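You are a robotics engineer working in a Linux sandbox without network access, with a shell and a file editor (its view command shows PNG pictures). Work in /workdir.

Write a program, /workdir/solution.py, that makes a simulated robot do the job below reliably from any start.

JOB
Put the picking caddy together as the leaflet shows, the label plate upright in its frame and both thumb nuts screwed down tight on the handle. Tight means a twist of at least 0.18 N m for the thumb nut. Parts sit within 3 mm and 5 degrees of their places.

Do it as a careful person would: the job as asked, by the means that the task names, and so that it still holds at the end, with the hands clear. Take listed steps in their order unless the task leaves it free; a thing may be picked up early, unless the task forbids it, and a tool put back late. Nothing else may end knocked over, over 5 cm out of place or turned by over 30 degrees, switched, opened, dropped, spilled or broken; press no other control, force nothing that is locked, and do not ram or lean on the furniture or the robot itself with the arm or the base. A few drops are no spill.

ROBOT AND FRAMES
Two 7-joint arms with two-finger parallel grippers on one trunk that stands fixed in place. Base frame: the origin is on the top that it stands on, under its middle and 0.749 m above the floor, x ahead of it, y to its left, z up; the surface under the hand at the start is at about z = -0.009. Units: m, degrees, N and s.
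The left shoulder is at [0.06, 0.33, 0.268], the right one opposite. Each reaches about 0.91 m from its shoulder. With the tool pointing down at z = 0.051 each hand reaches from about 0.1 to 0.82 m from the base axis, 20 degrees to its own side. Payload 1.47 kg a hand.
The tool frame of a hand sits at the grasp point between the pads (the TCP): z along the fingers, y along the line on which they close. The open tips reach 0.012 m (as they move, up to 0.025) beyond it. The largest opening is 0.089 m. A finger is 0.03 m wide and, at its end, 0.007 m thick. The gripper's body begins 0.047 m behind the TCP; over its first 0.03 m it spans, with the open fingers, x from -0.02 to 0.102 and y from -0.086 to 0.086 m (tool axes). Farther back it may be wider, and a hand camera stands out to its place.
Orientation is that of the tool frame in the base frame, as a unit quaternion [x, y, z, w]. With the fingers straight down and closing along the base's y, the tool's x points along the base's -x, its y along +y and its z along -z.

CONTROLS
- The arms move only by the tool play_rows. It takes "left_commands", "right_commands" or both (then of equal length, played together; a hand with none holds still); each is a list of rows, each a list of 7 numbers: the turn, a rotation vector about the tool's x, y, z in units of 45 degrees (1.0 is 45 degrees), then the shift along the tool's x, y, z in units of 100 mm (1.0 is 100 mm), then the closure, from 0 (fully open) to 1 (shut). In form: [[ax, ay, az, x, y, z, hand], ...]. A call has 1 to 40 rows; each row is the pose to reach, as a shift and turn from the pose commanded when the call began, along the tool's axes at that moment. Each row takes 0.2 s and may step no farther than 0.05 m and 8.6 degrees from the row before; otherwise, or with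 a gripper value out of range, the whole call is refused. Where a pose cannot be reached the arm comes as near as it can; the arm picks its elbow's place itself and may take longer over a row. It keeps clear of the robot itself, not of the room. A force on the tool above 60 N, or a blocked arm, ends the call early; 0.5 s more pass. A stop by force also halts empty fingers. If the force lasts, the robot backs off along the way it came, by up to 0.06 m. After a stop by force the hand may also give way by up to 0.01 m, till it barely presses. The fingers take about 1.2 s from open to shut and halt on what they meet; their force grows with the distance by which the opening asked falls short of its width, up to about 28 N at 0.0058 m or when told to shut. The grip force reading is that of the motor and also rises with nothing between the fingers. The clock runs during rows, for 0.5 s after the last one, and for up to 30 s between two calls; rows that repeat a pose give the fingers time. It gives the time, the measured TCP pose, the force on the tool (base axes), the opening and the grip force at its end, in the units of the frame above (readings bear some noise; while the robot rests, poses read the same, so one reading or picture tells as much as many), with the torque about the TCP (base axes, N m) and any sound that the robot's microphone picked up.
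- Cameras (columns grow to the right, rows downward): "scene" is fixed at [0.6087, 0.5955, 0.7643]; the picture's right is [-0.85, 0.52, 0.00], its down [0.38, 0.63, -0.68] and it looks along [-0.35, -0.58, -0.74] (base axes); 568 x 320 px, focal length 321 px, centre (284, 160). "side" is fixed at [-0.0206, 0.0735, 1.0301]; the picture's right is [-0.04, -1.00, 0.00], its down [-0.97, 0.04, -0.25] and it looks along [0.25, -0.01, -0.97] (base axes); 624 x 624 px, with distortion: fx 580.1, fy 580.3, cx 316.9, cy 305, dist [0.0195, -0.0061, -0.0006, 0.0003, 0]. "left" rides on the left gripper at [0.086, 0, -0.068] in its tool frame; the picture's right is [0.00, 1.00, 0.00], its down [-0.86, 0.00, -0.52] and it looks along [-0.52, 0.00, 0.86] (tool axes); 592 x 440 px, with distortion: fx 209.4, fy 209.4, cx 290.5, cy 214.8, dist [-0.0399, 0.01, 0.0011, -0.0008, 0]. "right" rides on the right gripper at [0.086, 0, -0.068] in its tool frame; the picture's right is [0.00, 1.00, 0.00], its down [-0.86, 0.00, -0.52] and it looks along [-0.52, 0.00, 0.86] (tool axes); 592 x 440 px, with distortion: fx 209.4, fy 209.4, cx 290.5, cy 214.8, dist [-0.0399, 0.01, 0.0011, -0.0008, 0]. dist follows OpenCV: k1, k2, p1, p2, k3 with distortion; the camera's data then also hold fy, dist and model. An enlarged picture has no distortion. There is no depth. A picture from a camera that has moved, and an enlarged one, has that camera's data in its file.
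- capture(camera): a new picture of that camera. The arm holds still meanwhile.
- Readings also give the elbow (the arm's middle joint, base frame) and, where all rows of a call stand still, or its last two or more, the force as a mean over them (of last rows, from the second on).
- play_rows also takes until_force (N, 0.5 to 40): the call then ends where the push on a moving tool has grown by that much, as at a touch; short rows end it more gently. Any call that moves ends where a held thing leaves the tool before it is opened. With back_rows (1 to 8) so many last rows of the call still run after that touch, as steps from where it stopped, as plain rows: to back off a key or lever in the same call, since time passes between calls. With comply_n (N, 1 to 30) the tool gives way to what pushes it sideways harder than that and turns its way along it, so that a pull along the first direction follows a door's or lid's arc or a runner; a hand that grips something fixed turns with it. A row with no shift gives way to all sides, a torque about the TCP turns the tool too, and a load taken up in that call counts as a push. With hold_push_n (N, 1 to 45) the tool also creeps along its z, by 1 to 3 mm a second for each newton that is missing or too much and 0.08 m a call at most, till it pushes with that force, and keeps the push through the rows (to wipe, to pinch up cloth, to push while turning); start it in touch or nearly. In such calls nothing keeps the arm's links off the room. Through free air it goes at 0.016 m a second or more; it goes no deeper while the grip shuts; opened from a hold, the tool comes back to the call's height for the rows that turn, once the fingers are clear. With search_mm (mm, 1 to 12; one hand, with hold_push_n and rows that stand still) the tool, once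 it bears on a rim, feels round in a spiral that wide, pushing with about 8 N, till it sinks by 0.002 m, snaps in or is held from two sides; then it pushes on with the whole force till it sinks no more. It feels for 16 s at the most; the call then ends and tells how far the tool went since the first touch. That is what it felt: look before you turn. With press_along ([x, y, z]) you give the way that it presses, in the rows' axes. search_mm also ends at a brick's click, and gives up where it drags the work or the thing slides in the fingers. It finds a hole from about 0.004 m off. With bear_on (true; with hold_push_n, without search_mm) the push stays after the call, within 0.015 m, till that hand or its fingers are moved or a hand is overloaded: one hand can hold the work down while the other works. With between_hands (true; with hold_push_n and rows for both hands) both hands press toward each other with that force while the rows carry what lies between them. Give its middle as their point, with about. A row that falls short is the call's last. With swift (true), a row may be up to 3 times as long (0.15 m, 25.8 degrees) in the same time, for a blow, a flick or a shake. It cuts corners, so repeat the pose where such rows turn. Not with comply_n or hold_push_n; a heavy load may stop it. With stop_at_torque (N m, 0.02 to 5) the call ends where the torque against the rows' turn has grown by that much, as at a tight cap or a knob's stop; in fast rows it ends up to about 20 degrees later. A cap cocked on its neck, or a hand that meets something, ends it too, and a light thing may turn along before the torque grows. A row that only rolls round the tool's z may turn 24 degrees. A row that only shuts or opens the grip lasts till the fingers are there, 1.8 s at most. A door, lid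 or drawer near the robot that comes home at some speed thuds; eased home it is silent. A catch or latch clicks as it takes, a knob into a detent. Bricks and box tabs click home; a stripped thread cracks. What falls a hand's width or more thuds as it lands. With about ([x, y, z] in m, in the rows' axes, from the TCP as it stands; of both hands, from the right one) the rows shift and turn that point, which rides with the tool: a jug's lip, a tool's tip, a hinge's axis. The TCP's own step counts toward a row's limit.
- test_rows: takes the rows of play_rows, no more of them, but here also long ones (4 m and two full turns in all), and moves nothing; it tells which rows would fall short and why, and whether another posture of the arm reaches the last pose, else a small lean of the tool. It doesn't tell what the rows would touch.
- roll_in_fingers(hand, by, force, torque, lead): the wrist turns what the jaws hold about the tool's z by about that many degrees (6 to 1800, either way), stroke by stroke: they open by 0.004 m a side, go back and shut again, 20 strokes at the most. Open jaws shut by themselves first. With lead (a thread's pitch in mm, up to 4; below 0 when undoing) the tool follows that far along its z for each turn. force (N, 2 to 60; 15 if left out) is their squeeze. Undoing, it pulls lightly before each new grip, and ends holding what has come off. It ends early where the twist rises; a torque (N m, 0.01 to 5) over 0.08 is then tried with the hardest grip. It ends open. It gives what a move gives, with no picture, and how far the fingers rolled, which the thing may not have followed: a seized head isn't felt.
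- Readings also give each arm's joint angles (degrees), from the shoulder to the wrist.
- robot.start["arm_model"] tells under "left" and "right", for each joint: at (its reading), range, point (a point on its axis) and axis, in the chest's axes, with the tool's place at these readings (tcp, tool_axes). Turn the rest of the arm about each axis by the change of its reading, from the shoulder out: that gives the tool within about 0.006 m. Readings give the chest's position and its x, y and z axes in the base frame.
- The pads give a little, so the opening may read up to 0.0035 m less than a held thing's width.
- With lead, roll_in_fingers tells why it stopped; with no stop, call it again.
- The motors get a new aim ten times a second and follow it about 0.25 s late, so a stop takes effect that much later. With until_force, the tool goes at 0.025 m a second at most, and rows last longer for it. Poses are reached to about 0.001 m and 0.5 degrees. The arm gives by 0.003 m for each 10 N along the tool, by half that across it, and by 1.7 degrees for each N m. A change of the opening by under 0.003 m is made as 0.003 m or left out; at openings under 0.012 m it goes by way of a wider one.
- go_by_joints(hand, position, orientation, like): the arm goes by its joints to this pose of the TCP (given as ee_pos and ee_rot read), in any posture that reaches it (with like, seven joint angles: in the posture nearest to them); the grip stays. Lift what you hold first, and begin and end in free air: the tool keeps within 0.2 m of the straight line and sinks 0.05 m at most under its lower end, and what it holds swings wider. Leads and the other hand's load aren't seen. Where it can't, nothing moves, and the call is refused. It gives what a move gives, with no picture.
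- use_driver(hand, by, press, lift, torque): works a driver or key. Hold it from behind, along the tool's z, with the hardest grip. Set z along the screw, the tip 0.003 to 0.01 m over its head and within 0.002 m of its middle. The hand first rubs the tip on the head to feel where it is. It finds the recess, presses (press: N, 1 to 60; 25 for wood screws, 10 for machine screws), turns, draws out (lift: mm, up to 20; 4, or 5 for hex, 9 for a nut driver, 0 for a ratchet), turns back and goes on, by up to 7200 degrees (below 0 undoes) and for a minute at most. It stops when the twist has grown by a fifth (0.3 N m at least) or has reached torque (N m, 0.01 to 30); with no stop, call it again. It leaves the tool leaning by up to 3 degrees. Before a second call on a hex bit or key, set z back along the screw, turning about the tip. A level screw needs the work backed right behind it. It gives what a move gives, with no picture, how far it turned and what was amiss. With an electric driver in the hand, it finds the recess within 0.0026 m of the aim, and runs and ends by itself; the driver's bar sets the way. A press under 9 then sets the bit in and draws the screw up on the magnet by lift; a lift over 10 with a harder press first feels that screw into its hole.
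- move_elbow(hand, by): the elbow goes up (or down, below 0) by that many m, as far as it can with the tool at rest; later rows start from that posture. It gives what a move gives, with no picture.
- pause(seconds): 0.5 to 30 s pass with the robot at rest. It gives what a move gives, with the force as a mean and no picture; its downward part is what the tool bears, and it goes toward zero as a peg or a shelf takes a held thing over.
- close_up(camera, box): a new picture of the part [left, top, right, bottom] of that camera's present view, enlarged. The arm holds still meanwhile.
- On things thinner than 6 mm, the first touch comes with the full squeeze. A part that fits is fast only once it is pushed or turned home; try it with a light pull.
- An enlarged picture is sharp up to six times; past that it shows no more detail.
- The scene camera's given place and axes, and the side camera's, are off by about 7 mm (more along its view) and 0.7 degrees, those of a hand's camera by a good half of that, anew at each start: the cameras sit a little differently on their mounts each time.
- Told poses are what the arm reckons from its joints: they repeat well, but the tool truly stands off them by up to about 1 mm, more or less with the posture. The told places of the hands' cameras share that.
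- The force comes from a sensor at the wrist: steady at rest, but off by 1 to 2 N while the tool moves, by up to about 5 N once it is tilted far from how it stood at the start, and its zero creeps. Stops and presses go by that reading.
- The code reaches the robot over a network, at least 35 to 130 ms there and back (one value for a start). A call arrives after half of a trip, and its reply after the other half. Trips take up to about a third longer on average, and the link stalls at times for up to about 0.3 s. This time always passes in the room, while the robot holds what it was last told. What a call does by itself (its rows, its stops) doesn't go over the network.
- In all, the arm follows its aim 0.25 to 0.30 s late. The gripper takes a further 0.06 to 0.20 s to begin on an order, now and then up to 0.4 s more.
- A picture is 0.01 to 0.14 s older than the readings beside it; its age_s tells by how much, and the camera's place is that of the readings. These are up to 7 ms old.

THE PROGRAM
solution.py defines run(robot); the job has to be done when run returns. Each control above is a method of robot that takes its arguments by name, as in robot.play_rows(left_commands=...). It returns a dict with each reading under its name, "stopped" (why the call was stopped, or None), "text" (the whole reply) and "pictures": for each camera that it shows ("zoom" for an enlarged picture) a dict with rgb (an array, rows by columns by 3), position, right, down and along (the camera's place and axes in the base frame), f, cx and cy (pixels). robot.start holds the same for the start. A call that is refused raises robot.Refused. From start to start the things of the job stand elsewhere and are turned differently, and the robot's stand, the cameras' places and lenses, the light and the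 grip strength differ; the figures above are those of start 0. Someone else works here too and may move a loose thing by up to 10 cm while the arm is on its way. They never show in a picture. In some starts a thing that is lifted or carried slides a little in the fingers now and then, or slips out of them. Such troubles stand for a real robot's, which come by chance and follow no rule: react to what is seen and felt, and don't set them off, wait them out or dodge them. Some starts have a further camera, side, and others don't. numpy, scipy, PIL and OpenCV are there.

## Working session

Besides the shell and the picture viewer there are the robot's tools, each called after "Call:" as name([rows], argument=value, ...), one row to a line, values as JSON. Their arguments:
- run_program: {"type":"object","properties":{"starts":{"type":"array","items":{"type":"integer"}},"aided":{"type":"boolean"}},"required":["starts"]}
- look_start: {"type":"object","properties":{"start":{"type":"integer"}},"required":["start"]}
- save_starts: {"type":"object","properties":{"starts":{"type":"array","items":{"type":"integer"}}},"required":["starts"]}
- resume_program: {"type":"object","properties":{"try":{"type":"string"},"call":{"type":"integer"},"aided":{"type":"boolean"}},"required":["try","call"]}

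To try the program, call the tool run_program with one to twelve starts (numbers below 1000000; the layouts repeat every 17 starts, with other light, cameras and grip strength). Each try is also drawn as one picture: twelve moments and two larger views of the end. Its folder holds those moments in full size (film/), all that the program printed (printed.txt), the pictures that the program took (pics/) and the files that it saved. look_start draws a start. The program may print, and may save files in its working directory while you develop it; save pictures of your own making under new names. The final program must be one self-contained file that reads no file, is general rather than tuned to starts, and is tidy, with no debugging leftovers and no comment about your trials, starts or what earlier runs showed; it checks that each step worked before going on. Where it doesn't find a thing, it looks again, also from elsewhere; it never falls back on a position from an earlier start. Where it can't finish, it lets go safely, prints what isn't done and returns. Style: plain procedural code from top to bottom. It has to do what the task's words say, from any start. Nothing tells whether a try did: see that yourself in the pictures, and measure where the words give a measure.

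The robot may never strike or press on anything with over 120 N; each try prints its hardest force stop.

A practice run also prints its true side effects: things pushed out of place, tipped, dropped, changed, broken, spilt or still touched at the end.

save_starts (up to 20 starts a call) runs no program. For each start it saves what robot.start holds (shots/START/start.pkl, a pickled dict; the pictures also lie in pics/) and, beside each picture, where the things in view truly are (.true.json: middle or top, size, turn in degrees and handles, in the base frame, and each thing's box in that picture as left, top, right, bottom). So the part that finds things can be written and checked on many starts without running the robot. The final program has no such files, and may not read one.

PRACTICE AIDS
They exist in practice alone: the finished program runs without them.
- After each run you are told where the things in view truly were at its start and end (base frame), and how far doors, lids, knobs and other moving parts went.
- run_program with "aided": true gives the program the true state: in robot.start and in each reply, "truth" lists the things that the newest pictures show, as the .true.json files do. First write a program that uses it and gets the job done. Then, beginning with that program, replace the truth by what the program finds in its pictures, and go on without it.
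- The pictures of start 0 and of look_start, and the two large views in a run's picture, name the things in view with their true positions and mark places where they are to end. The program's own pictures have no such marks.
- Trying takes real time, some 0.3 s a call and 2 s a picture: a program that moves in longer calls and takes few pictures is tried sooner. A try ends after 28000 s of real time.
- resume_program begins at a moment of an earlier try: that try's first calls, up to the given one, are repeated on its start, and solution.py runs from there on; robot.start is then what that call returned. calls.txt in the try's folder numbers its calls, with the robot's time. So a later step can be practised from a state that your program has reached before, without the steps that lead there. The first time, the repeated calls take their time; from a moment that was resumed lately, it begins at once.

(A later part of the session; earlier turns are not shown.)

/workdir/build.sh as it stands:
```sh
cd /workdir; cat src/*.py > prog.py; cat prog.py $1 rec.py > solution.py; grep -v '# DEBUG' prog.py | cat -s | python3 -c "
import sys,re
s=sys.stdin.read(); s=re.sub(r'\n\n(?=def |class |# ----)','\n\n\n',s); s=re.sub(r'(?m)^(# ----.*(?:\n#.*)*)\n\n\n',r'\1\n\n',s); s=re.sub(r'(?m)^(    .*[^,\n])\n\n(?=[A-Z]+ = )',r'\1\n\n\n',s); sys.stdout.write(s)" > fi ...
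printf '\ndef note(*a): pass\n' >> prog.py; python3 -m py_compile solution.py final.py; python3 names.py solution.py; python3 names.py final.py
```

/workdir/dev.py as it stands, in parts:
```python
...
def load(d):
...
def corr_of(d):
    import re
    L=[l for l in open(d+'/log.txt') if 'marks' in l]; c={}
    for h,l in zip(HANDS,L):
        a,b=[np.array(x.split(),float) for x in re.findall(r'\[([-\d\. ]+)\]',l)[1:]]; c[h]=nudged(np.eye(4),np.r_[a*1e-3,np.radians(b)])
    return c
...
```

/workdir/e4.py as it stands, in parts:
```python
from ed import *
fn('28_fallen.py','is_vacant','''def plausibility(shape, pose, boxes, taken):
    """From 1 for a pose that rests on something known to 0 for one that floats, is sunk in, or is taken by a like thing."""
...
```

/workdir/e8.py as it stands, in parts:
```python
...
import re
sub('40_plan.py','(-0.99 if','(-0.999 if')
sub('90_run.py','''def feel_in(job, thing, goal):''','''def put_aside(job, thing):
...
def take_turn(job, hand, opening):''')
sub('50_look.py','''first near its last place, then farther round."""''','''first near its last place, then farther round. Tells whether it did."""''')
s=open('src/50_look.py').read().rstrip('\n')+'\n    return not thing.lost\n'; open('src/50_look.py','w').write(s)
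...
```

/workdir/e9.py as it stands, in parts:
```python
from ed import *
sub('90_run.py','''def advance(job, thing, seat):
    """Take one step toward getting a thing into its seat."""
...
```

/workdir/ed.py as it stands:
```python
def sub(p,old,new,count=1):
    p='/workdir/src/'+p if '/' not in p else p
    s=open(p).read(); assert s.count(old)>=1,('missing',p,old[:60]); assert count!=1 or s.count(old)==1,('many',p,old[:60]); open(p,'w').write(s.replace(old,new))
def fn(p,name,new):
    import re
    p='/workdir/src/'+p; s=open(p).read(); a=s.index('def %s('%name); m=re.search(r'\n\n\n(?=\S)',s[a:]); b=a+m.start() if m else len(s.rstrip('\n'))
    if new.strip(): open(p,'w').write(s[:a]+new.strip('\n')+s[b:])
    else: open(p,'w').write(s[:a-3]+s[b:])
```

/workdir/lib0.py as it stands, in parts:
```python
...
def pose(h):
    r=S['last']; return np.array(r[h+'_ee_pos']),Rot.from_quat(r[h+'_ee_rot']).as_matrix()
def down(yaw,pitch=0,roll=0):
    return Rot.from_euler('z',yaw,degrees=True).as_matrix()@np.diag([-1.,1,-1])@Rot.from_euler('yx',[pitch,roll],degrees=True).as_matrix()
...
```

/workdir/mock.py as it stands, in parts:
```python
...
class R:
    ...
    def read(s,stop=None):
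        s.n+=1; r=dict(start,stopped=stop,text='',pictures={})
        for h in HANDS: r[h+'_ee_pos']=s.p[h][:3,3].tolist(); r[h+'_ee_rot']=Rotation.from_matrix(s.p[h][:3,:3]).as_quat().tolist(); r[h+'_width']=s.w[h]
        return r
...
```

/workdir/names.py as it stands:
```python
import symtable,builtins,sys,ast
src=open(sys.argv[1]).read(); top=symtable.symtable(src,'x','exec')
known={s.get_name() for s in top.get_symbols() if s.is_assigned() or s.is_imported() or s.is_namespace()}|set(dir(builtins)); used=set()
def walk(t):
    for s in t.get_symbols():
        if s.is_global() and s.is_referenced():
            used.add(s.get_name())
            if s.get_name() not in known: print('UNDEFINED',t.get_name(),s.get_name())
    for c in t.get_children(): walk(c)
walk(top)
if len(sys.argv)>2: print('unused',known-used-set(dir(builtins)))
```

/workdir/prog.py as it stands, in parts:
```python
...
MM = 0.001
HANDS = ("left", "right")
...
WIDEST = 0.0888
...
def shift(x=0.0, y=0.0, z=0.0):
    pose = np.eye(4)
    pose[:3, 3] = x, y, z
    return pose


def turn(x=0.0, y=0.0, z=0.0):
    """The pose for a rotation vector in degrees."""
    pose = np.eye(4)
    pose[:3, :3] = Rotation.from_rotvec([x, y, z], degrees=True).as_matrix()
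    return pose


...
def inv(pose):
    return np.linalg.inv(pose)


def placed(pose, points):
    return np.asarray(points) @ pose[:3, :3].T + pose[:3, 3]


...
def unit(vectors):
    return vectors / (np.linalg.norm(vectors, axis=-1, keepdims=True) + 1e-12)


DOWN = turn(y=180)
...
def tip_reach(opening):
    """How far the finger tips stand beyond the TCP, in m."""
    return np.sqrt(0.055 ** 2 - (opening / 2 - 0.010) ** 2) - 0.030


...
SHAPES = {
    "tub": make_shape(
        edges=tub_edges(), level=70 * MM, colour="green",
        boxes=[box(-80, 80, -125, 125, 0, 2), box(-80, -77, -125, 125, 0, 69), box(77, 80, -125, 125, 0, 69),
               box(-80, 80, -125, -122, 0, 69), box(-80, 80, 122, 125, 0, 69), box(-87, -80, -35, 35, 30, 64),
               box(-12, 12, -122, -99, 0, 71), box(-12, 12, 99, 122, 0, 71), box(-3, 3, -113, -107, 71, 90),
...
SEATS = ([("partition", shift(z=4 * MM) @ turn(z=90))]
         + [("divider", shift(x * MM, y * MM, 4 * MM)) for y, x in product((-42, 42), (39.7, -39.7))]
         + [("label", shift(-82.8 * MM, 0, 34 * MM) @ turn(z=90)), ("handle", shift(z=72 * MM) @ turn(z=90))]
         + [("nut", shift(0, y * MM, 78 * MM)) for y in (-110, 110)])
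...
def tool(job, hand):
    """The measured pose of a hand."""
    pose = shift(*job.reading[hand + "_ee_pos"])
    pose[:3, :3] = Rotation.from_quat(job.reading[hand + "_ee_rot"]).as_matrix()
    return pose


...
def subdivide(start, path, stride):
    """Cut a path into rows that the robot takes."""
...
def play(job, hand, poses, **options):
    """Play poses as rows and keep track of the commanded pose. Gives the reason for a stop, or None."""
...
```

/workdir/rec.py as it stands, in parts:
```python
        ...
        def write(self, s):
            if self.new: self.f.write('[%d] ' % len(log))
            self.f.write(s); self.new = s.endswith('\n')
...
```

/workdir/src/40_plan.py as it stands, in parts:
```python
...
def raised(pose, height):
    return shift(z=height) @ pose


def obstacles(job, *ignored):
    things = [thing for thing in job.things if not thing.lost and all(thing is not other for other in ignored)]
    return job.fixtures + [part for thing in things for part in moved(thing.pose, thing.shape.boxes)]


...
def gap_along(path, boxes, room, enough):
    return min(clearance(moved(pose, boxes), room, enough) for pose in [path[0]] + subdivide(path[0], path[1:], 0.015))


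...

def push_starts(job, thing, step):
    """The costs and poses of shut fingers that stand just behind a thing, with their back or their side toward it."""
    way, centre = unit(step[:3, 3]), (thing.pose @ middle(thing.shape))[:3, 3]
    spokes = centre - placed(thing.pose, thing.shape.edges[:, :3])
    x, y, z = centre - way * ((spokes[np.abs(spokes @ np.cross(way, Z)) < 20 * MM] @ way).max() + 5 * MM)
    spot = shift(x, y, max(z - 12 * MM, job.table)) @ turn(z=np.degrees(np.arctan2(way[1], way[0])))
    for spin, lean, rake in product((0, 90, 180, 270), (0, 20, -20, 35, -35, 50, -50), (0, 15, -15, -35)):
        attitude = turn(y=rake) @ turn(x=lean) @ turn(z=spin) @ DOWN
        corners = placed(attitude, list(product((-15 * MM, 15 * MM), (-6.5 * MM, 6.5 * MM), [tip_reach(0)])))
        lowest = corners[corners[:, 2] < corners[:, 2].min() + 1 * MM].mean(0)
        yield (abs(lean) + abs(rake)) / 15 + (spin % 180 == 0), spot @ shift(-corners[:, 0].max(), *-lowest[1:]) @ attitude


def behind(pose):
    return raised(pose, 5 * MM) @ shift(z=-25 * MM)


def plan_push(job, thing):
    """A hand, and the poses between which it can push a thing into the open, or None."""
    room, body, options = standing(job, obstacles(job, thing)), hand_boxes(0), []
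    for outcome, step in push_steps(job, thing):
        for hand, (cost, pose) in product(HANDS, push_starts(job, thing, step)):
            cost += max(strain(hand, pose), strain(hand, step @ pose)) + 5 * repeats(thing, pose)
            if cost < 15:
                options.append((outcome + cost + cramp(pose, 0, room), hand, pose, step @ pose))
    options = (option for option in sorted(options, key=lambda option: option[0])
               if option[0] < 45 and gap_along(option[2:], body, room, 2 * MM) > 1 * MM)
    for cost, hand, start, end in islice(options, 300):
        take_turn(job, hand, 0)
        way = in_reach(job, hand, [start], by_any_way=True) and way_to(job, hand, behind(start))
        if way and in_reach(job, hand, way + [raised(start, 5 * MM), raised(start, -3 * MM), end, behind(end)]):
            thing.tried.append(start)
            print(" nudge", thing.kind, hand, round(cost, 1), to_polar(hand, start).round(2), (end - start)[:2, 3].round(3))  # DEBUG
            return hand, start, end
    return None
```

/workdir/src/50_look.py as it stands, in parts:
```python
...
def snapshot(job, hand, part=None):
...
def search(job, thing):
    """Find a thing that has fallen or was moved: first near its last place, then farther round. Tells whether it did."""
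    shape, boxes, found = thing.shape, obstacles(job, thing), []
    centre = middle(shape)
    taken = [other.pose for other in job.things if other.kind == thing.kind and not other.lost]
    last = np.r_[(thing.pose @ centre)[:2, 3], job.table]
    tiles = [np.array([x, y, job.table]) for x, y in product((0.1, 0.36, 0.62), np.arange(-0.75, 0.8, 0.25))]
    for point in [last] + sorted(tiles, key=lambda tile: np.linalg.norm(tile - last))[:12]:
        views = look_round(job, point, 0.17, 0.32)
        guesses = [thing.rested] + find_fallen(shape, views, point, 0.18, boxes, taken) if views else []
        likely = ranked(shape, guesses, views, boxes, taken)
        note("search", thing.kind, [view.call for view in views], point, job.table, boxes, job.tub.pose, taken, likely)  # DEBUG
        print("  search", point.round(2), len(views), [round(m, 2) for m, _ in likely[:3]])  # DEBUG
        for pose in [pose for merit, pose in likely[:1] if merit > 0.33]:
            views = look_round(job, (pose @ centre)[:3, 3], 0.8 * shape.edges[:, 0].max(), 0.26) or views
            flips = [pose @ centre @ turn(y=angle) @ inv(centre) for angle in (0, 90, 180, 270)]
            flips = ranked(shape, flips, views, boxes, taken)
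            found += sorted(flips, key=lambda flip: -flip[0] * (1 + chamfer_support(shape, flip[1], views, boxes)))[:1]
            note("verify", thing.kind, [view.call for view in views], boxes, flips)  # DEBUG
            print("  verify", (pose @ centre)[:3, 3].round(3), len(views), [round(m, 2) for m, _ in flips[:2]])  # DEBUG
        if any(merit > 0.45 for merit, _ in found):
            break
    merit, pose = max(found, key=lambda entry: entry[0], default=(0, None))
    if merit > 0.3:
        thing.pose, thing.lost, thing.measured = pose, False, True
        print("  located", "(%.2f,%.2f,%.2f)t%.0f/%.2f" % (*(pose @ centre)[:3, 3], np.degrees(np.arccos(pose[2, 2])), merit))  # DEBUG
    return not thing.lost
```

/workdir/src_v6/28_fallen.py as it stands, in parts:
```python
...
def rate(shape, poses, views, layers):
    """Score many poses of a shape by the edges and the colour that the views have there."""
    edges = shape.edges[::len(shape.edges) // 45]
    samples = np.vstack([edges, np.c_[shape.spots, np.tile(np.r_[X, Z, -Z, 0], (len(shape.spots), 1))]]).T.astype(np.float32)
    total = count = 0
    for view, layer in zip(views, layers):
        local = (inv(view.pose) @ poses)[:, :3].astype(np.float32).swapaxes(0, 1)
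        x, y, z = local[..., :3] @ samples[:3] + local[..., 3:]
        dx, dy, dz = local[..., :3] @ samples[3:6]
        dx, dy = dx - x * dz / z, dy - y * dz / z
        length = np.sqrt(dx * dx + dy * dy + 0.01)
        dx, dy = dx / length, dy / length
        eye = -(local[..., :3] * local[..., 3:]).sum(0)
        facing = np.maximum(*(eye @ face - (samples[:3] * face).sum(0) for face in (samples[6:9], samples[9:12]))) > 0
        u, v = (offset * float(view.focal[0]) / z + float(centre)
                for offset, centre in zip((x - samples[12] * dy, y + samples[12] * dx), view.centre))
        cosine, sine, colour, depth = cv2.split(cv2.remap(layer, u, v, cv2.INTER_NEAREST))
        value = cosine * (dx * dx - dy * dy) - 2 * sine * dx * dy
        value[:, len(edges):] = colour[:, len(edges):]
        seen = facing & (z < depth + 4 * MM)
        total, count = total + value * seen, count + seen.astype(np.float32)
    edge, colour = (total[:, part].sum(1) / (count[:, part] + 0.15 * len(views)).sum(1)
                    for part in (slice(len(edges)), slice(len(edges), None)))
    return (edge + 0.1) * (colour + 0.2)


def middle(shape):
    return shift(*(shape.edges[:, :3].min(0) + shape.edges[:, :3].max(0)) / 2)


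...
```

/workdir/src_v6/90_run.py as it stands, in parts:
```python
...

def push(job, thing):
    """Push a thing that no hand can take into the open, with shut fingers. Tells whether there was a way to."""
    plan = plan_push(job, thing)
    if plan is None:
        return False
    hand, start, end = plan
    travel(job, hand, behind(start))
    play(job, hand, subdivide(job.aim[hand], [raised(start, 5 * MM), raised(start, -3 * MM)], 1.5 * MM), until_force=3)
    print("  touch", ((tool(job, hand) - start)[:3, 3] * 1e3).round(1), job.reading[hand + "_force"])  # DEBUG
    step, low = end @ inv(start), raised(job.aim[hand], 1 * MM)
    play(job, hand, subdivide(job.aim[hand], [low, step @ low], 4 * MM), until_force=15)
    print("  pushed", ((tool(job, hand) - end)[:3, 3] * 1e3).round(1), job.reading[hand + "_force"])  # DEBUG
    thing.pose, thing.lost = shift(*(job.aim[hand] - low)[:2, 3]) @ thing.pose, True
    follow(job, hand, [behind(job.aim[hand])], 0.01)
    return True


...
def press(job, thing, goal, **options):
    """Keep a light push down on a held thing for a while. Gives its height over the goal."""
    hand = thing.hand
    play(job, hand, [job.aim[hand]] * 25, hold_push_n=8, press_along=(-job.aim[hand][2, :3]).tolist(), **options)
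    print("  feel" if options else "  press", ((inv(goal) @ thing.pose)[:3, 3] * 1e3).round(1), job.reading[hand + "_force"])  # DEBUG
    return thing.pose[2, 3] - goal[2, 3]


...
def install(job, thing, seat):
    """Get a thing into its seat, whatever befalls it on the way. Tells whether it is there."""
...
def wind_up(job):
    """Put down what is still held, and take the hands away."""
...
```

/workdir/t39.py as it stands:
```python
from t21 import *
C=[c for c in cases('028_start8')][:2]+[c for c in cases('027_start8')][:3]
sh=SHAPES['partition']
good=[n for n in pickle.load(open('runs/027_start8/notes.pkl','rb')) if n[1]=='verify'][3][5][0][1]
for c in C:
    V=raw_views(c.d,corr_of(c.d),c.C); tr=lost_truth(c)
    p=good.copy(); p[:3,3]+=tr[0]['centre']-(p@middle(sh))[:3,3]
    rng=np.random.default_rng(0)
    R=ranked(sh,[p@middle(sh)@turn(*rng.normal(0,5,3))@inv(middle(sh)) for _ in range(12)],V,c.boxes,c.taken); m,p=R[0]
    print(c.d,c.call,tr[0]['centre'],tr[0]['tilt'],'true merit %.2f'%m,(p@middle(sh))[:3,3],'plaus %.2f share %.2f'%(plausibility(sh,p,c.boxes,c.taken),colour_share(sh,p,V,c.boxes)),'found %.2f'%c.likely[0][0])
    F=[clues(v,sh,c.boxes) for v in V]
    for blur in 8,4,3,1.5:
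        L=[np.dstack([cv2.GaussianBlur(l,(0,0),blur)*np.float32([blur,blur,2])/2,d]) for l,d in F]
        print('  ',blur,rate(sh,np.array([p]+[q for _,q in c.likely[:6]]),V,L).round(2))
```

```bash
cd /workdir && sed -i 's/R=ranked(sh,\[p@middle(sh)@turn(\*rng.normal(0,5,3))@inv(middle(sh)) for _ in range(12)\]/R=ranked(sh,[p@middle(sh)@turn(*rng.normal(0,[5,14,5]))@inv(middle(sh)) for _ in range(50)]/; s/\[:3\]$/[:1]/' t39.py && OMP_NUM_THREADS=1 python3 t39.py; cat t18.py
```

```text
runs/028_start8 97 [0.35, -0.174, 0.023] 105 true merit 0.24 [ 0.3506 -0.1745  0.0217] plaus 0.37 share 0.91 found 0.40
   8 [0.5  0.5  0.3  0.33 0.42 0.28 0.52]
   4 [0.5  0.51 0.32 0.34 0.36 0.29 0.53]
   3 [0.49 0.5  0.32 0.32 0.33 0.29 0.52]
   1.5 [0.41 0.41 0.27 0.26 0.24 0.24 0.45]
runs/028_start8 121 [0.35, -0.174, 0.023] 105 true merit 0.23 [ 0.3509 -0.1744  0.0219] plaus 0.38 share 0.88 found 0.40
   8 [0.47 0.57 0.36 0.55 0.49 0.54 0.53]
   4 [0.46 0.59 0.37 0.48 0.41 0.53 0.44]
   3 [0.46 0.57 0.36 0.43 0.37 0.52 0.4 ]
   1.5 [0.39 0.46 0.29 0.31 0.27 0.44 0.29]
runs/027_start8 97 [0.355, -0.181, 0.019] 109 true merit 0.52 [ 0.3551 -0.1813  0.0179] plaus 0.71 share 0.98 found 0.51
   8 [0.52 0.59 0.5  0.49 0.5  0.31 0.43]
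   4 [0.57 0.63 0.52 0.39 0.49 0.34 0.42]
   3 [0.57 0.62 0.51 0.35 0.47 0.34 0.4 ]
   1.5 [0.49 0.51 0.41 0.27 0.39 0.28 0.31]
from dev import *
TN={v:k for k,v in NAMES.items()}
def cases(pat,what='search'):
    for d in sorted(glob.glob('runs/'+pat)):
        N=pickle.load(open(d+'/notes.pkl','rb')); _,log=load(d); prev=None; group=0
        for n in N:
            if n[1]=='refit': prev=None
            if n[1]!=what: continue
            C=n[3]; first=prev is None; prev=n
            if first: group=n[0]
            boxes=n[6] if what=='search' else n[4]
            tr={tuple(t['centre']):t for c in C for t in log[c-1][2].get('truth') or [] if t['name']==TN[n[2]]}
            known=[b[0][:3,3] for b in boxes]
            tr=[t for t in tr.values() if min(np.linalg.norm(t['centre']-k) for k in known)>0.005]
            if what=='search': yield SimpleNamespace(d=d,call=n[0],kind=n[2],C=C,point=n[4],table=n[5],boxes=boxes,tub=n[7],taken=n[8],likely=n[9],truth=tr[0] if tr else None,first=first,group=group)
            else: yield SimpleNamespace(d=d,call=n[0],kind=n[2],C=C,boxes=boxes,likely=n[5],truth=tr[0] if tr else None,first=first)
if __name__=='__main__':
    for c in cases('017*'):
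        if c.first:
            e=np.linalg.norm((c.likely[0][1]@middle(SHAPES[c.kind]))[:3,3]-c.truth['centre'])*1e3 if c.truth and c.likely else -1
            print(c.d[5:],c.call,c.kind,len(c.C),c.point[:2].round(2),c.truth and (c.truth['centre'],c.truth['tilt']),'%.2f e%.0f'%(c.likely[0][0] if c.likely else 0,e))
```

```bash
cd /workdir && cat x1.py x3.py | head -60; sed -n '310,316p' runs/028_start3/calls.txt | cut -c1-150; sed -n '508,514p' runs/028_start7/calls.txt | cut -c1-150; cat mock.py
```

```text
def run(robot):
    import re
    job = SimpleNamespace(robot=robot, reading=robot.start, opening=dict.fromkeys(HANDS, WIDEST), parked=set(), things=[], fixtures=list(STAND), table=-5 * MM, held=None)
    job.aim = {hand: tool(job, hand) for hand in HANDS}
    for hand in HANDS:
        up = raised(job.aim[hand], max(0.32 - job.aim[hand][2, 3], 0))
        follow(job, hand, [up, up @ turn(z=job.reading[hand + "_joint angles"][6] * SIDE[hand] / 3)])
        park(job, hand)
    for hand, opening in (("right", 0.04), ("right", 0.033), ("right", 0.0), ("left", 0.033), ("left", 0.0)):
        grip(job, hand, opening)
        for bearing in (48, 80):
          for yaw in (0, 45, -45, 90, -90, 180):
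            out = []
            for pitch, roll in ((0, 0), (15, 0), (30, 0), (42, 0), (55, 0), (-15, 0), (-30, 0), (-42, 0), (-55, 0)):
                def P(r, z=0.0): return shift(0.06, -0.33) @ turn(z=bearing) @ shift(r, 0, 0.002 + z + 0.012 * abs(np.sin(np.radians(pitch)))) @ turn(z=180 + yaw) @ DOWN @ turn(y=pitch) @ shift(z=-0.025)
                path = arc(hand, job.aim[hand], P(0.25, 0.2)); n = len(path)
                rs = np.arange(0.16, 0.05, -0.005)
                try: text = robot.test_rows(**as_rows(job, hand, path + [P(r) for r in rs]))["text"]
                except robot.Refused: out.append('R'); continue
                m = re.search(r"row (\d+): (.*?);", text)
                out.append('all' if not m else '  x ' if int(m.group(1)) <= n + 1 else '%3d%s' % (round(rs[int(m.group(1)) - n - 2] * 1e3), m.group(2)[-4]))
            if any('x' not in o for o in out): print(hand, opening, bearing, '%4d' % yaw, *out)


def run(robot):
    job = SimpleNamespace(robot=robot, reading=robot.start, opening={"left": 0, "right": WIDEST}, held=None)
    job.aim = {hand: tool(job, hand) for hand in HANDS}
    hand = "left"
    def tell():
        r = robot.close_up(camera=hand, box=[150, 150, 430, 360])
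        for t in r.get("truth") or []:
            if t["name"] == "label plate": print(job.reading["clock"], (placed(inv(tool(job, hand)), t["centre"]) * 1e3).round(1), t["tilt"], job.reading[hand + "_width"])
    tell()
    for k in range(10):
        play(job, hand, [raised(job.aim[hand], 0.02) @ turn(y=3 * (k > 3))] * 2); tell()
310 477.7 s close_up
311 477.8 s test_rows
312 481.2 s play_rows
313 481.3 s close_up
314 488.4 s play_rows
315 488.5 s test_rows
316 488.6 s test_rows
508 816.0 s close_up
509 816.1 s test_rows
510 818.7 s play_rows
511 818.8 s close_up
512 825.3 s play_rows
513 826.7 s move_elbow
514 826.7 s test_rows
"""kinematic smoke test: python3 mock.py start [kind-to-drop]"""
from dev import *
import prog as P
S=int(sys.argv[1]); DROP=sys.argv[2:] 
T=truth(S); start=pickle.load(open('shots/%d/start.pkl'%(S%17),'rb'))
for k,n in (('divider',4),('nut',2),('handle',1),('label',1),('partition',1),('leaflet',1)): assert len(T.get(k,[]))==n,('truth lacks',k)
if T['tub'][0][0,0]<0: T['tub'][0]=T['tub'][0]@turn(z=180)
W=[SimpleNamespace(kind=k,pose=p,hands={}) for k in T for p in T[k]]; table=T['handle'][0][2,3]; rng=np.random.default_rng(S)
class R:
    class Refused(Exception): pass
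    def __init__(s):
        s.start=start; j=SimpleNamespace(reading=start); s.p={h:tool(j,h) for h in HANDS}; s.w=dict.fromkeys(HANDS,WIDEST); s.n=0; s.pics=0; s.rows=0
    def read(s,stop=None):
        s.n+=1; r=dict(start,stopped=stop,text='',pictures={})
        for h in HANDS: r[h+'_ee_pos']=s.p[h][:3,3].tolist(); r[h+'_ee_rot']=Rotation.from_matrix(s.p[h][:3,:3]).as_quat().tolist(); r[h+'_width']=s.w[h]
        return r
    def play_rows(s,**k):
        h='left' if 'left_commands' in k else 'right'; rows=k[h+'_commands']; p0=s.p[h]; assert 0<len(rows)<=40; s.rows+=len(rows)
        for r in rows:
            p=p0@shift(*np.array(r[3:6])/10)@turn(*np.array(r[:3])*45); d,a=apart(p,s.p[h]); assert d<.05 and a<8.6 and 0<=r[6]<=1; s.p[h]=p
            if r[6]==1 and not any(h in w.hands for w in W):
                s.w[h]=0
                for w in W:
                    for q in ([w.pose@turn(z=y) for y in range(0,360,SHAPES[w.kind].period)] if w.kind not in('tub','leaflet') and apart(w.pose,p)[0]<.15 else []):
                        for g in grasps(SHAPES[w.kind]):
                            d,a=apart(q@g.pose,p)
                            if d<.002 and a<2: w.hands[h]=inv(p)@w.pose; s.w[h]=g.width; w.t=0
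            elif r[6]<1:
                s.w[h]=(1-r[6])*WIDEST
                for w in W: w.hands.pop(h,None)
            for w in W:
                if h in w.hands:
                    w.pose=p@w.hands[h]; w.t+=1
                    if w.kind in DROP and w.t==10:
                        DROP.remove(w.kind); w.hands={}; s.w[h]=0
                        w.pose=shift(*placed(T['tub'][0],[rng.uniform(-.05,.15),rng.choice([-.42,-.2]),0])[:2],table)@turn(z=rng.uniform(0,360))@{'nut':shift(z=.016)@turn(x=180),'handle':shift(z=.013)@turn(x=95),'partition':shift(z=.007)@turn(x=90)}.get(w.kind,shift(z=.0015)@turn(x=90))
                        return s.read('the held thing left the tool')
                    for z in [table]+[(T['tub'][0]@seat)[2,3] for kk,seat in SEATS if kk==w.kind and apart(w.pose,T['tub'][0]@seat)[0]<.02]:
                        if 'until_force' in k and p[2,3]<p0[2,3] and placed(w.pose,SHAPES[w.kind].edges[:,:3])[:,2].min()<z: return s.read('as much as was asked')
        if k.get('until_force')==15 and s.w[h]==0 and np.hypot(*(p-p0)[:2,3])>.02:
            w=min(W,key=lambda w:apart(w.pose@middle(SHAPES[w.kind]),p0@shift(z=.024))[0]); w.pose=shift(*(p-p0)[:2,3])@w.pose
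        return s.read()
    def test_rows(s,**k):
        h='left' if 'left_commands' in k else 'right'; s.n+=1; assert len(k[h+'_commands'])<=40
        ok=all(0.17<to_polar(h,s.p[h]@shift(*np.array(r[3:6])/10)@turn(*np.array(r[:3])*45)@shift(z=-.25))[0]<0.7 for r in k[h+'_commands'])
        return dict(text='every row is in reach' if ok else 'no')
    def move_elbow(s,**k): return s.read()
    def roll_in_fingers(s,hand,**k):
        s.w[hand]=.04
        for w in W: w.hands={}
        s.k=getattr(s,'k',0)+1; return dict(s.read('the twist at the wrist rose to the torque asked for'),**{'fingers rolled':900*(s.k%2)})
    def capture(s,camera,box=None):
        s.pics+=1; c=s.p[camera]@MOUNT; p=dict(start['pictures'][camera],position=c[:3,3],right=c[:3,0],down=c[:3,1],along=c[:3,2])
        if box: assert 0<=box[0]<box[2]<=592 and 0<=box[1]<box[3]<=440
        return dict(pictures={camera:p,'zoom':p})
    close_up=capture
P.calibrate=lambda v: np.eye(4)
P.find=lambda shape,views,low,high,table,boxes,count: [w.pose.copy() for w in W if SHAPES[w.kind] is shape][:count]
def nearest(thing):
    return min((w.pose@turn(z=y) for w in W if w.kind==thing.kind for y in range(0,360,thing.shape.period)),key=lambda p:np.dot(apart(p,thing.pose),[1,1e-4]))
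_bf=P.best_fit
def bf(job,thing,views,*a,**k):
    if rng.random()<.1: q=thing.pose; _bf(job,thing,views,*a,**k); thing.pose=q
    if not views: print('NO VIEWS',thing.kind)
    p=nearest(thing)
    if apart(p,thing.pose)[0]<.01: thing.pose=p; return True
P.best_fit=bf
if hasattr(P,'find_fallen'): P.find_fallen=lambda shape,views,point,spread,boxes,taken: [w.pose for w in W if SHAPES[w.kind] is shape and all(apart(w.pose,t)[0]>.01 for t in taken)]; P.ranked=lambda shape,poses,*a: [(.6,p) for p in poses if any(np.allclose(p,w.pose,atol=1e-3) for w in W)]
P.chamfer_support=lambda *a: 0
t0=time.time(); r=R(); P.run(r); print('calls',r.n,'pics',r.pics,'rows',r.rows,'cpu',round(time.time()-t0))
```

```bash
cd /workdir && python3 - <<'E'
from ed import *
fn('40_plan.py','push_starts','''
def push_starts(job, thing, step):
    """The costs and poses of shut fingers that stand just behind a thing or on top of a lying plate, and whether on top."""
    way, centre = unit(step[:3, 3]), (thing.pose @ middle(thing.shape))[:3, 3]
    spokes = centre - placed(thing.pose, thing.shape.edges[:, :3])
    x, y, z = centre - way * ((spokes[np.abs(spokes @ np.cross(way, Z)) < 20 * MM] @ way).max() + 5 * MM)
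    ahead = turn(z=np.degrees(np.arctan2(way[1], way[0])))
    back, top = shift(x, y, max(z - 12 * MM, job.table)) @ ahead, shift(*centre + 2 * MM * Z) @ ahead
    for spin, lean, rake in product((0, 90, 180, 270), (0, 20, -20, 35, -35, 50, -50), (0, 15, -15, -35)):
        attitude = turn(y=rake) @ turn(x=lean) @ turn(z=spin) @ DOWN
        corners = placed(attitude, list(product((-15 * MM, 15 * MM), (-6.5 * MM, 6.5 * MM), [tip_reach(0)])))
        lowest = corners[corners[:, 2] < corners[:, 2].min() + 1 * MM].mean(0)
        cost = (abs(lean) + abs(rake)) / 15 + (spin % 180 == 0)
        yield cost, back @ shift(-corners[:, 0].max(), *-lowest[1:]) @ attitude, False
        if thing.shape.foot and abs(thing.pose[2, 1]) > 0.85 and cost < 2.5:
            yield cost + 3, top @ shift(*-lowest) @ attitude, True
''')
sub('40_plan.py','''    """A hand, and the poses between which it can push a thing into the open, or None."""''','''    """A hand, the poses between which it can push a thing into the open, and whether it does so from on top; or None."""''')
sub('40_plan.py','for hand, (cost, pose) in product(HANDS, push_starts','for hand, (cost, pose, on_top) in product(HANDS, push_starts')
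sub('40_plan.py','hand, pose, step @ pose))','hand, pose, step @ pose, on_top))')
sub('40_plan.py','gap_along(option[2:], body','gap_along(option[2:4], body')
sub('40_plan.py','for cost, hand, start, end in islice','for cost, hand, start, end, on_top in islice')
sub('40_plan.py','(end - start)[:2, 3].round(3))  # DEBUG','(end - start)[:2, 3].round(3), on_top)  # DEBUG')
sub('40_plan.py','return hand, start, end','return hand, start, end, on_top')
sub('90_run.py','hand, start, end = plan','hand, start, end, on_top = plan')
sub('90_run.py','''    step, low = end @ inv(start), raised(job.aim[hand], 1 * MM)
    play(job, hand, subdivide(job.aim[hand], [low, step @ low], 4 * MM), until_force=15)
''','''    low = raised(job.aim[hand], 0 if on_top else 1 * MM)
    options = bearing_down(job, hand, 5) if on_top else {"until_force": 15}
    play(job, hand, subdivide(job.aim[hand], [low, end @ inv(start) @ low], 4 * MM), **options)
''')
sub('90_run.py','''def push(job, thing):''','''def bearing_down(job, hand, force):
    """The options with which a hand keeps up a push straight down."""
    return {"hold_push_n": force, "press_along": (-job.aim[hand][2, :3]).tolist()}


def push(job, thing):''')
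sub('90_run.py','hold_push_n=8, press_along=(-job.aim[hand][2, :3]).tolist(), **options)','**bearing_down(job, hand, 8), **options)')
sub('50_look.py','''    shape, boxes, found = thing.shape, obstacles(job, thing), []
    centre = middle(shape)
''','''    loose = [other for other in job.things if other.kind in ("handle", "nut") and not other.seated]
    shape, centre, boxes, found = thing.shape, middle(thing.shape), obstacles(job, thing, *loose), []
''')
sub('28_fallen.py','''        dx, dy, dz = local[..., :3] @ samples[3:6]
''','''        dx, dy, dz = local[..., :3] @ samples[3:6]
        z = np.maximum(z, 1 * MM)
''')
E
cat > x4.py <<'E'


# dev only: resume with a fallen thing
def run(robot):
    import pickle
    S = pickle.loads(STATES)
    S = min(S, key=lambda s: np.abs(np.array(s["at"]) - robot.start["left_ee_pos"]).sum())
    job = SimpleNamespace(robot=robot, reading=robot.start, aim={}, opening=dict.fromkeys(HANDS, WIDEST), held=None, parked=set(), trail={hand: [] for hand in HANDS}, lens={},
        correction={h: np.array(c) for h, c in S["corr"].items()}, things=[], fixtures=[(np.array(a), np.array(b)) for a, b in S["boxes"]], table=S["table"])
    np.set_printoptions(suppress=True, linewidth=200, legacy="1.25")
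    job.aim = {hand: tool(job, hand) for hand in HANDS}
    job.lens = {hand: snapshot(job, hand) for hand in HANDS}
    job.things = [SimpleNamespace(kind=k, shape=SHAPES[k], pose=np.array(p), rested=np.array(p), lost=False, hand=None, seated=False, tight=False, measured=True, tried=[], missed=[]) for k, p in S["things"]]
    job.tub = job.things[0]; t = job.things[-1]; t.lost = S["lost"]
    print(install(job, t, SEATS[S["seat"]][1]))
    wind_up(job)
E
cat > t40.py <<'E'
from dev import *
out=[]
for d,call,seat,lost in eval(sys.argv[1]):
    d='runs/'+d; N=[n for n in pickle.load(open(d+'/notes.pkl','rb')) if n[0]<=call]; _,log=load(d)
    s=[n for n in N if n[1]=='search'][-1]; kind=s[2]; boxes=list(s[6]); things=[]
    for k in SHAPES:
        B=SHAPES[k].boxes; i=0
        while i<len(boxes):
            if all(i+j<len(boxes) and np.allclose(boxes[i+j][1],B[j][1]) for j in range(len(B))):
                things.append((k,(boxes[i][0]@inv(B[0][0])).tolist())); del boxes[i:i+len(B)]
            else: i+=1
    things.append((kind,(shift(*s[4]) if lost else [n for n in N if n[1]=='verify'][-1][5][0][1]).tolist()))
    at=[r['left_ee_pos'] for _,_,r in log[:call] if isinstance(r,dict) and 'left_ee_pos' in r][-1]
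    out.append(dict(at=list(at),corr={h:c.tolist() for h,c in corr_of(d).items()},boxes=[(a.tolist(),b.tolist()) for a,b in boxes],table=float(s[5]),things=things,seat=seat,lost=lost)); print(d,[k for k,_ in things],len(boxes))
open('x4b.py','w').write(open('x4.py').read()+'STATES = %r\n'%pickle.dumps(out))
E
python3 t40.py "[('028_start3',313,4,False),('028_start7',511,4,False),('028_start8',97,0,True)]"; sh build.sh; OMP_NUM_THREADS=1 python3 mock.py 5 divider nut | tail -2; sh build.sh x4b.py
```

```text
runs/028_start3 ['tub', 'leaflet', 'partition', 'divider', 'divider', 'divider', 'label', 'handle', 'nut', 'nut', 'divider'] 33
runs/028_start7 ['tub', 'leaflet', 'partition', 'divider', 'divider', 'divider', 'label', 'handle', 'nut', 'nut', 'divider'] 33
runs/028_start8 ['tub', 'leaflet', 'divider', 'divider', 'divider', 'divider', 'label', 'handle', 'nut', 'nut', 'partition'] 33
The caddy is put together.
calls 487 pics 156 rows 2410 cpu 34
```

Call:
resume_program(try="028_start3", call=313, aided=true)

```text
start 3: the program ran to its end; ended at 647 s after 106 calls; force stops 0; side effects: none; picture: runs/029_start3/film.png
truly, at the start (base frame, m): long partition middle [0.372, -0.123, 0.031], turned -93.0 degrees; short divider middle [0.364, 0.498, 0.03], turned -3.0 degrees; short divider middle [0.361, 0.448, 0.03], turned -3.0 degrees; short divider middle [0.359, 0.398, 0.03], turned -3.0 degrees; short divider middle [0.356, 0.348, 0.03], turned -3.0 degrees; label plate middle [0.249, 0.409, 0.023], turned -93.0 degrees; carry handle middle [0.192, -0.012, 0.025], turned 170.0 degrees; thumb nut middle [0.423, 0.195, 0.001], turned 19.0 degrees; thumb nut middle [0.127, -0.205, 0.001], turned -101.0 degrees; leaflet middle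 [0.599, 0.186, 0.125], turned -106.0 degrees; caddy tub middle [0.283, 0.157, 0.038], turned -93.0 degrees
truly, at the end (base frame, m): long partition middle [0.287, 0.156, 0.03], turned -93.0 degrees; short divider middle [0.249, 0.201, 0.029], turned -3.0 degrees; short divider middle [0.329, 0.196, 0.029], turned -3.0 degrees; short divider middle [0.245, 0.117, 0.029], turned -3.0 degrees; short divider middle [0.324, 0.112, 0.029], turned -3.0 degrees; label plate middle [0.25, 0.412, 0.023], turned -93.0 degrees; carry handle middle [0.192, -0.012, 0.025], turned 170.0 degrees; thumb nut middle [0.423, 0.195, 0.001], turned 19.0 degrees; thumb nut middle [0.127, -0.205, 0.001], turned -101.0 degrees
[103] True
```

Call:
resume_program(try="028_start7", call=511, aided=true)

```text
start 7: the program ran to its end; ended at 1379 s after 301 calls; force stops 0; side effects: none; picture: runs/030_start7/film.png
truly, at the start (base frame, m): long partition middle [0.352, -0.106, 0.034], turned -94.0 degrees; short divider middle [0.357, 0.515, 0.033], turned -4.0 degrees; short divider middle [0.353, 0.465, 0.033], turned -4.0 degrees; short divider middle [0.35, 0.415, 0.033], turned -4.0 degrees; short divider middle [0.346, 0.365, 0.033], turned -4.0 degrees; label plate middle [0.24, 0.428, 0.026], turned -94.0 degrees; carry handle middle [0.165, -0.21, 0.028], turned 150.0 degrees; thumb nut middle [0.316, -0.013, 0.004], turned -92.0 degrees; thumb nut middle [0.146, -0.038, 0.004], turned -170.0 degrees; leaflet middle [0.572, 0.146, 0.128], turned -98.0 degrees
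truly, at the end (base frame, m): long partition middle [0.272, 0.177, 0.033], turned -94.0 degrees; short divider middle [0.236, 0.221, 0.032], turned -4.0 degrees; short divider middle [0.314, 0.216, 0.032], turned 176.0 degrees; short divider middle [0.228, 0.137, 0.032], turned 176.0 degrees; short divider middle [0.307, 0.132, 0.032], turned 176.0 degrees; label plate middle [0.24, 0.428, 0.026], turned -94.0 degrees; carry handle middle [0.165, -0.21, 0.028], turned 150.0 degrees; thumb nut middle [0.316, -0.013, 0.004], turned -92.0 degrees; thumb nut middle [0.146, -0.038, 0.004], turned -170.0 degrees
[298] True
```

Call:
resume_program(try="028_start8", call=97, aided=true)

```text
start 8: the program ran to its end; ended at 1677 s after 978 calls; force stops 0; side effects: none; picture: runs/031_start8/film.png
truly, at the start (base frame, m): long partition middle [0.395, -0.21, 0.038], turned -88.0 degrees; short divider middle [0.329, 0.408, 0.036], turned 2.0 degrees; short divider middle [0.331, 0.358, 0.036], turned 2.0 degrees; short divider middle [0.333, 0.308, 0.036], turned 2.0 degrees; short divider middle [0.335, 0.258, 0.036], turned 2.0 degrees; label plate middle [0.223, 0.308, 0.029], turned -88.0 degrees; carry handle middle [0.34, -0.269, 0.031], turned -78.0 degrees; thumb nut middle [0.128, -0.211, 0.007], turned -8.0 degrees; thumb nut middle [0.053, -0.218, 0.007], turned 62.0 degrees; leaflet middle [0.507, 0.118, 0.132], turned -89.0 degrees; caddy tub middle [0.28, 0.061, 0.044], turned -88.0 degrees
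truly, at the end (base frame, m): long partition middle [0.318, 0.062, 0.026], turned 89.0 degrees; short divider middle [0.329, 0.408, 0.036], turned 2.0 degrees; short divider middle [0.331, 0.358, 0.036], turned 2.0 degrees; short divider middle [0.333, 0.308, 0.036], turned 2.0 degrees; short divider middle [0.335, 0.258, 0.036], turned 2.0 degrees; label plate middle [0.223, 0.308, 0.029], turned -88.0 degrees; carry handle middle [0.321, -0.279, 0.01], turned -57.0 degrees; thumb nut middle [0.128, -0.211, 0.007], turned -8.0 degrees; thumb nut middle [0.053, -0.218, 0.007], turned 62.0 degrees
[975] False
```

```bash
cd /workdir && sh build.sh; grep -v 'refit\|search\|verify\|spy' runs/029_start3/log.txt | cut -c1-170; echo; grep -v 'refit\|search\|verify\|spy' runs/030_start7/log.txt | cut -c1-170; echo; head -48 runs/031_start8/log.txt | cut -c1-190; python3 tb.py 031 900
```

```text
[8]  nudge divider left 10.2 [  0.22   3.07   0.02 251.93   3.88  14.49] [-0.029  0.008] True
[12]   touch [ 0.7  0.1 -1.3] [-0.6, -0.6, 0.6]
[13]   pushed [ 3.1 -0.6 -1.7] [2.1, -1.5, 5.5]
[14]    play  3.4 0.2 [-0.4, -0.1, -0.9] 0.0 []
[41]   located (0.26,0.34,-0.01)t90/0.69
[46]  plan divider left hand14.4 [ 0.2   4.02  0.01 69.95 -0.16 -0.1 ] [  0.6  -59.96   0.22 149.96 -45.14   0.  ] 1 0.074 [ 0.  0. 32.]
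[58]   gripped 0.0737 [-1.7, -0.5, 4.4] [0.8 0.4 1. ]
[71]  plan divider right seat0.3 [  0.32  19.71   0.23 160.39  44.74  -0.05] [  0.56  70.49   0.06 106.48  -0.     0.  ] 1 0.003 [ 0.  0. 64.]
[80]   gripped 0.0029 [-0.4, -0.6, 1.9] [ 0.6 -0.2 -0. ]
[95]   down [-0.5  0.3 -1.3] [-0.9, -1.0, 5.2] [-0.05, -0.08, -0.04]
[103] DONE divider
[103] True

[9]  nudge divider left 9.4 [  0.22   3.24   0.03 176.76 -15.     0.  ] [0.   0.03] True
[13]   touch [0.4 0.3 1.4] [0.5, 1.1, 1.3]
[14]    play  10.4 0.3 [0.4, 0.5, 0.3] 0.0 []
[14]   pushed [-0.5  0.4 -9. ] [0.4, 0.5, 0.3]
[43]   located (0.28,0.34,0.01)t69/0.67
[48]  nudge divider left 9.6 [  0.21   2.53   0.04 207.47 -10.    17.32] [-0.015  0.026] True
[52]   touch [0.4 0.5 1.1] [0.5, 0.5, 0.7]
[53]    play  9.2 0.2 [0.8, 0.5, 1.2] 0.0 []
[53]   pushed [ 0.1  0.7 -8.1] [0.8, 0.5, 1.2]
[82]   located (0.28,0.34,0.01)t69/0.74
[86]  nudge divider left 9.7 [  0.21   2.17   0.04 222.83 -14.14  14.14] [-0.021  0.021] True
[90]   touch [ 1.1 -0.   0.9] [0.5, 0.7, 1.3]
[91]    play  6.9 0.1 [0.0, 0.5, 0.4] 0.0 []
[91]   pushed [ 0.  -0.5 -5.9] [0.0, 0.5, 0.4]
[120]   located (0.28,0.34,0.01)t70/0.71
[125]  nudge divider left 9.9 [  0.22   3.28   0.03 266.72  -0.     0.  ] [0.   0.03] True
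[129]   touch [0.9 0.6 5.7] [0.5, 0.9, 0.8]
[130]    play  10.7 0.1 [0.4, 0.3, 0.4] 0.0 []
[130]   pushed [ 0.9 -0.2 -5. ] [0.4, 0.3, 0.4]
[159]   located (0.28,0.34,0.01)t70/0.71
[164]  nudge divider left 9.9 [ 0.22  3.24  0.03 86.76  0.   -0.  ] [0.   0.03] True
[168]   touch [0.6 0.2 5.8] [0.0, 1.1, 0.7]
[169]    play  10.9 0.2 [-0.2, 0.8, 0.5] 0.0 []
[169]   pushed [ 0.3 -0.1 -5.1] [-0.2, 0.8, 0.5]
[198]   located (0.28,0.34,0.01)t70/0.74
[203]  nudge divider left 10.0 [  0.22   3.29   0.03 251.71   3.88  14.49] [-0.029  0.008] True
[207]   touch [0.3 0.6 4.8] [0.5, 1.5, 1.5]
[208]    play  3.0 0.1 [2.5, 0.5, 3.8] 0.0 []
[208]   pushed [ 2.4 -0.1  2.7] [2.5, 0.5, 3.8]
[236]   located (0.25,0.35,0.01)t71/0.70
[240]  plan divider left hand14.0 [  0.19   6.36   0.01 259.54 -10.89   0.85] [  0.44 -46.98   0.22 281.98 -33.46  23.43] 1 0.074 [ 0.  0. 32.]
[250]   gripped 0.0736 [-2.0, 1.0, 8.5] [-0.1  0.1  2.4]
[265]  plan divider right seat0.4 [  0.42  47.38   0.24  97.47  34.09 -23.42] [  0.58  72.44   0.07 103.38   0.    -0.  ] 1 0.003 [ 0.  0. 64.]
[274]   gripped 0.0032 [-1.2, -0.3, 0.3] [ 0.4 -0.5  0. ]
[290]   down [ 0.1 -0.2 -0.9] [-0.4, -0.7, 0.7] [0.0, -0.04, -0.03]
[298] DONE divider
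[298] True

[6]    play  3.8 0.5 [0.1, 0.2, 0.0] 0.0889 []
[17]   search [ 0.39 -0.18 -0.  ] 4 [0.71, 0.71, 0.54]
[29]   verify [ 0.35  -0.173  0.022] 4 [0.68, 0.64]
[29]   located (0.35,-0.17,0.02)t105/0.64
[33]  plan partition left hand11.8 [  0.55 -57.82   0.03 144.44   3.44 -15.06] [  0.6  -60.24   0.22 240.07 -45.    -0.32] 1 0.067 [-42.   0.  34.]
[45]   refit partition  6 [ 0.3 -0.1  0.2] [0.1 0.5 0. ] 0.74 0.92
[47]   gripped 0.0668 [0.1, -0.5, 0.0] [-0.5 -0.1  0. ]
[60]   refit partition held 4 [ 9.6 -0.2  7.1] [-0.4 -4.6 -0.1] 0.32 0.57
[62]  plan partition right seat0.3 [  0.37  15.7    0.23 159.84  44.65  -0.29] [  0.45  60.24   0.07 212.17   0.    -0.  ] 1 0.004 [ 0.  0. 67.]
[71]   refit partition held 4 [0.7 2.9 2.8] [0.5 0.  0. ] 0.62 0.94
[73]   gripped 0.0038 [-0.4, -0.4, 0.3] [ 0.6 -0.2  0.1]
[84]   refit tub  4 [ 0.3 -0.5 -0. ] [-0.   0.  -0.2] 0.59 0.95
[87]   refit partition held 3 [ 0.  -0.4  0. ] [-0.  0.  0.] 0.77 0.81
[88]   spy hover [-10.3  -0.5  -1.3] tilt 0 in tub [ -1.4  -9.9 130.9]
[89]   down [ 1.  -1.2 64.8] [-0.8, 2.2, 0.1] [0.17, -0.05, -0.03]
[90]    play  4.9 0.6 [-2.0, 5.3, 7.6] 0.0038 []
[90]   press [ 2.  -1.7 60.1] [-2.0, 5.3, 7.6]
[91]   down [ 7.  -1.3 30.7] [-0.5, 1.8, 0.6] [0.19, -0.03, -0.01]
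[92]   feel [ 8.5 -1.5 29.3] [-0.4, 0.3, 0.5]
[93]   spy stuck [-12.4  -0.3  -7.2] tilt 19 in tub [ 0.8 -3.9 73.9]
[98]   refit tub  4 [-0.2  0.6 -0. ] [-0.   0.  -0.2] 0.55 0.95
[101]   refit partition held 3 [-0.   0.8  0. ] [ 0.  0. -0.] 0.38 0.87
[102]   spy hover [-12.1   0.2  -7.5] tilt 19 in tub [  0.   -4.5 136.9]
[103]   down [ 0.7  0.2 30.4] [-0.4, 0.5, 1.4] [-0.12, 0.02, -0.04]
[104]    play  2.9 1.2 [-0.6, -2.0, 8.6] 0.0038 []
[104]   press [ 3.5 -2.2 29.5] [-0.6, -2.0, 8.6]
[105]   down [ 2.6 -1.6 29.5] [0.2, -0.3, 1.0] [0.12, -0.03, -0.02]
[106]    play  7.5 4.7 [-1.7, 0.6, 7.4] 0.0038 []
[106]   feel [ 2.9 -6.5 24.9] [-1.7, 0.6, 7.4]
[107]   spy stuck [-12.    0.1 -10. ] tilt 23 in tub [  7.8 -10.8  71.9]
[108]    play  3.6 1.3 [-0.2, -0.3, 0.2] 0.0038 []
[108] Setback with the partition: it does not go in
[112]   down [ 0.7 -0.3 24.3] [-0.2, -0.2, 0.5] [0.11, -0.05, 0.0]
[127]   search [ 0.26 -0.28 -0.  ] 4 [0.57, 0.57, 0.49]
[140]   verify [ 0.258 -0.3    0.032] 4 [0.5, 0.05]
[140]   located (0.26,-0.30,0.03)t0/0.50
[146]  plan partition left seat1.7 [  0.66 -72.53   0.07 171.68  -0.18  -0.04] [  0.35 -50.19   0.07 142.28  -0.    -0.  ] 1 0.004 [ 0.  0. 67.]
[157]   refit partition  4 [ 0.6 -0.1 -0.3] [ 0.  -0.   0.1] 0.61 0.91
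[159]   gripped 0.0038 [-0.2, -0.1, -0.2] [-0.3 -0.3 -0.3]
[162]    play stopped in row 7 (left hand): the held thing left the tool; the commanded pose is now the measured one 255.9 5.3 [-0.3, -0.1, -0.4] 0.0 []
[162] Setback with the partition: it slipped out of the fingers
[175]   search [ 0.28 -0.19 -0.  ] 4 [0.67, 0.67, 0.65]
[212]   verify [ 0.24  -0.299  0.011] 4 [0.62, 0.6]
[212]   located (0.24,-0.30,0.01)t80/0.62
[357]  nudge partition right 2.2 [  0.19 -25.49   0.03 205.49   0.    20.  ] [0.   0.06] False
[361]   touch [ 0.8 -0.1  0.1] [0.3, 0.0, 0.4]
[362]   pushed [ 0.8 -0.2  0.7] [-0.1, -0.3, -0.2]
[377]   search [ 0.24 -0.24 -0.  ] 4 [0.68, 0.68, 0.63]
== 031_start8 done 0 calls 975
  sv=(0.35,-0.17,0.02)t105/0.64 33@Lhand11p 62@Rseat0ff <it does not go in>sv=(0.26,-0.30,0.03)t0/0.50 146@Lseat1 SLIPsv=(0.24,-0.30,0.01)t80/0.62 357@NUDGEsv=(0.23,-0.25,0.01)t83/0.59 404@Lhand16p H?0.33/0.4sv=(0.40,-0.18,0.02)t81/0.69 467@Lhand12p 496@Rseat1 SLIPsv=(0.32,0.06,0.03)t91/0.69 545@NUDGEsv=(0.32,0.06,0.03)t91/0.69 585@NUDGEsv=(0.32,0.06,0.03)t91/0.65 624@NUDGEsv=(0.32,0.06,0.03)t91/0.67 663@NUDGEsv=(0.32,0.06,0.03)t91/0.70 702@NUDGEsv=(0.32,0.06,0.03)t93/0.67 741@NUDGEsv=(0.32,0.06,0.03)t91/0.68 777@NUDGEsv=(0.32,0.06,0.03)t91/0.65 816@NUDGEsv=(0.32,0.06,0.03)t91/0.68 855@NUDGEsv=(0.32,0.06,0.03)t91/0.68 894@NUDGEsv=(0.32,0.06,0.03)t91/0.66 933@NUDGEsv=(0.32,0.06,0.03)t91/0.68 969@NUDGE
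```

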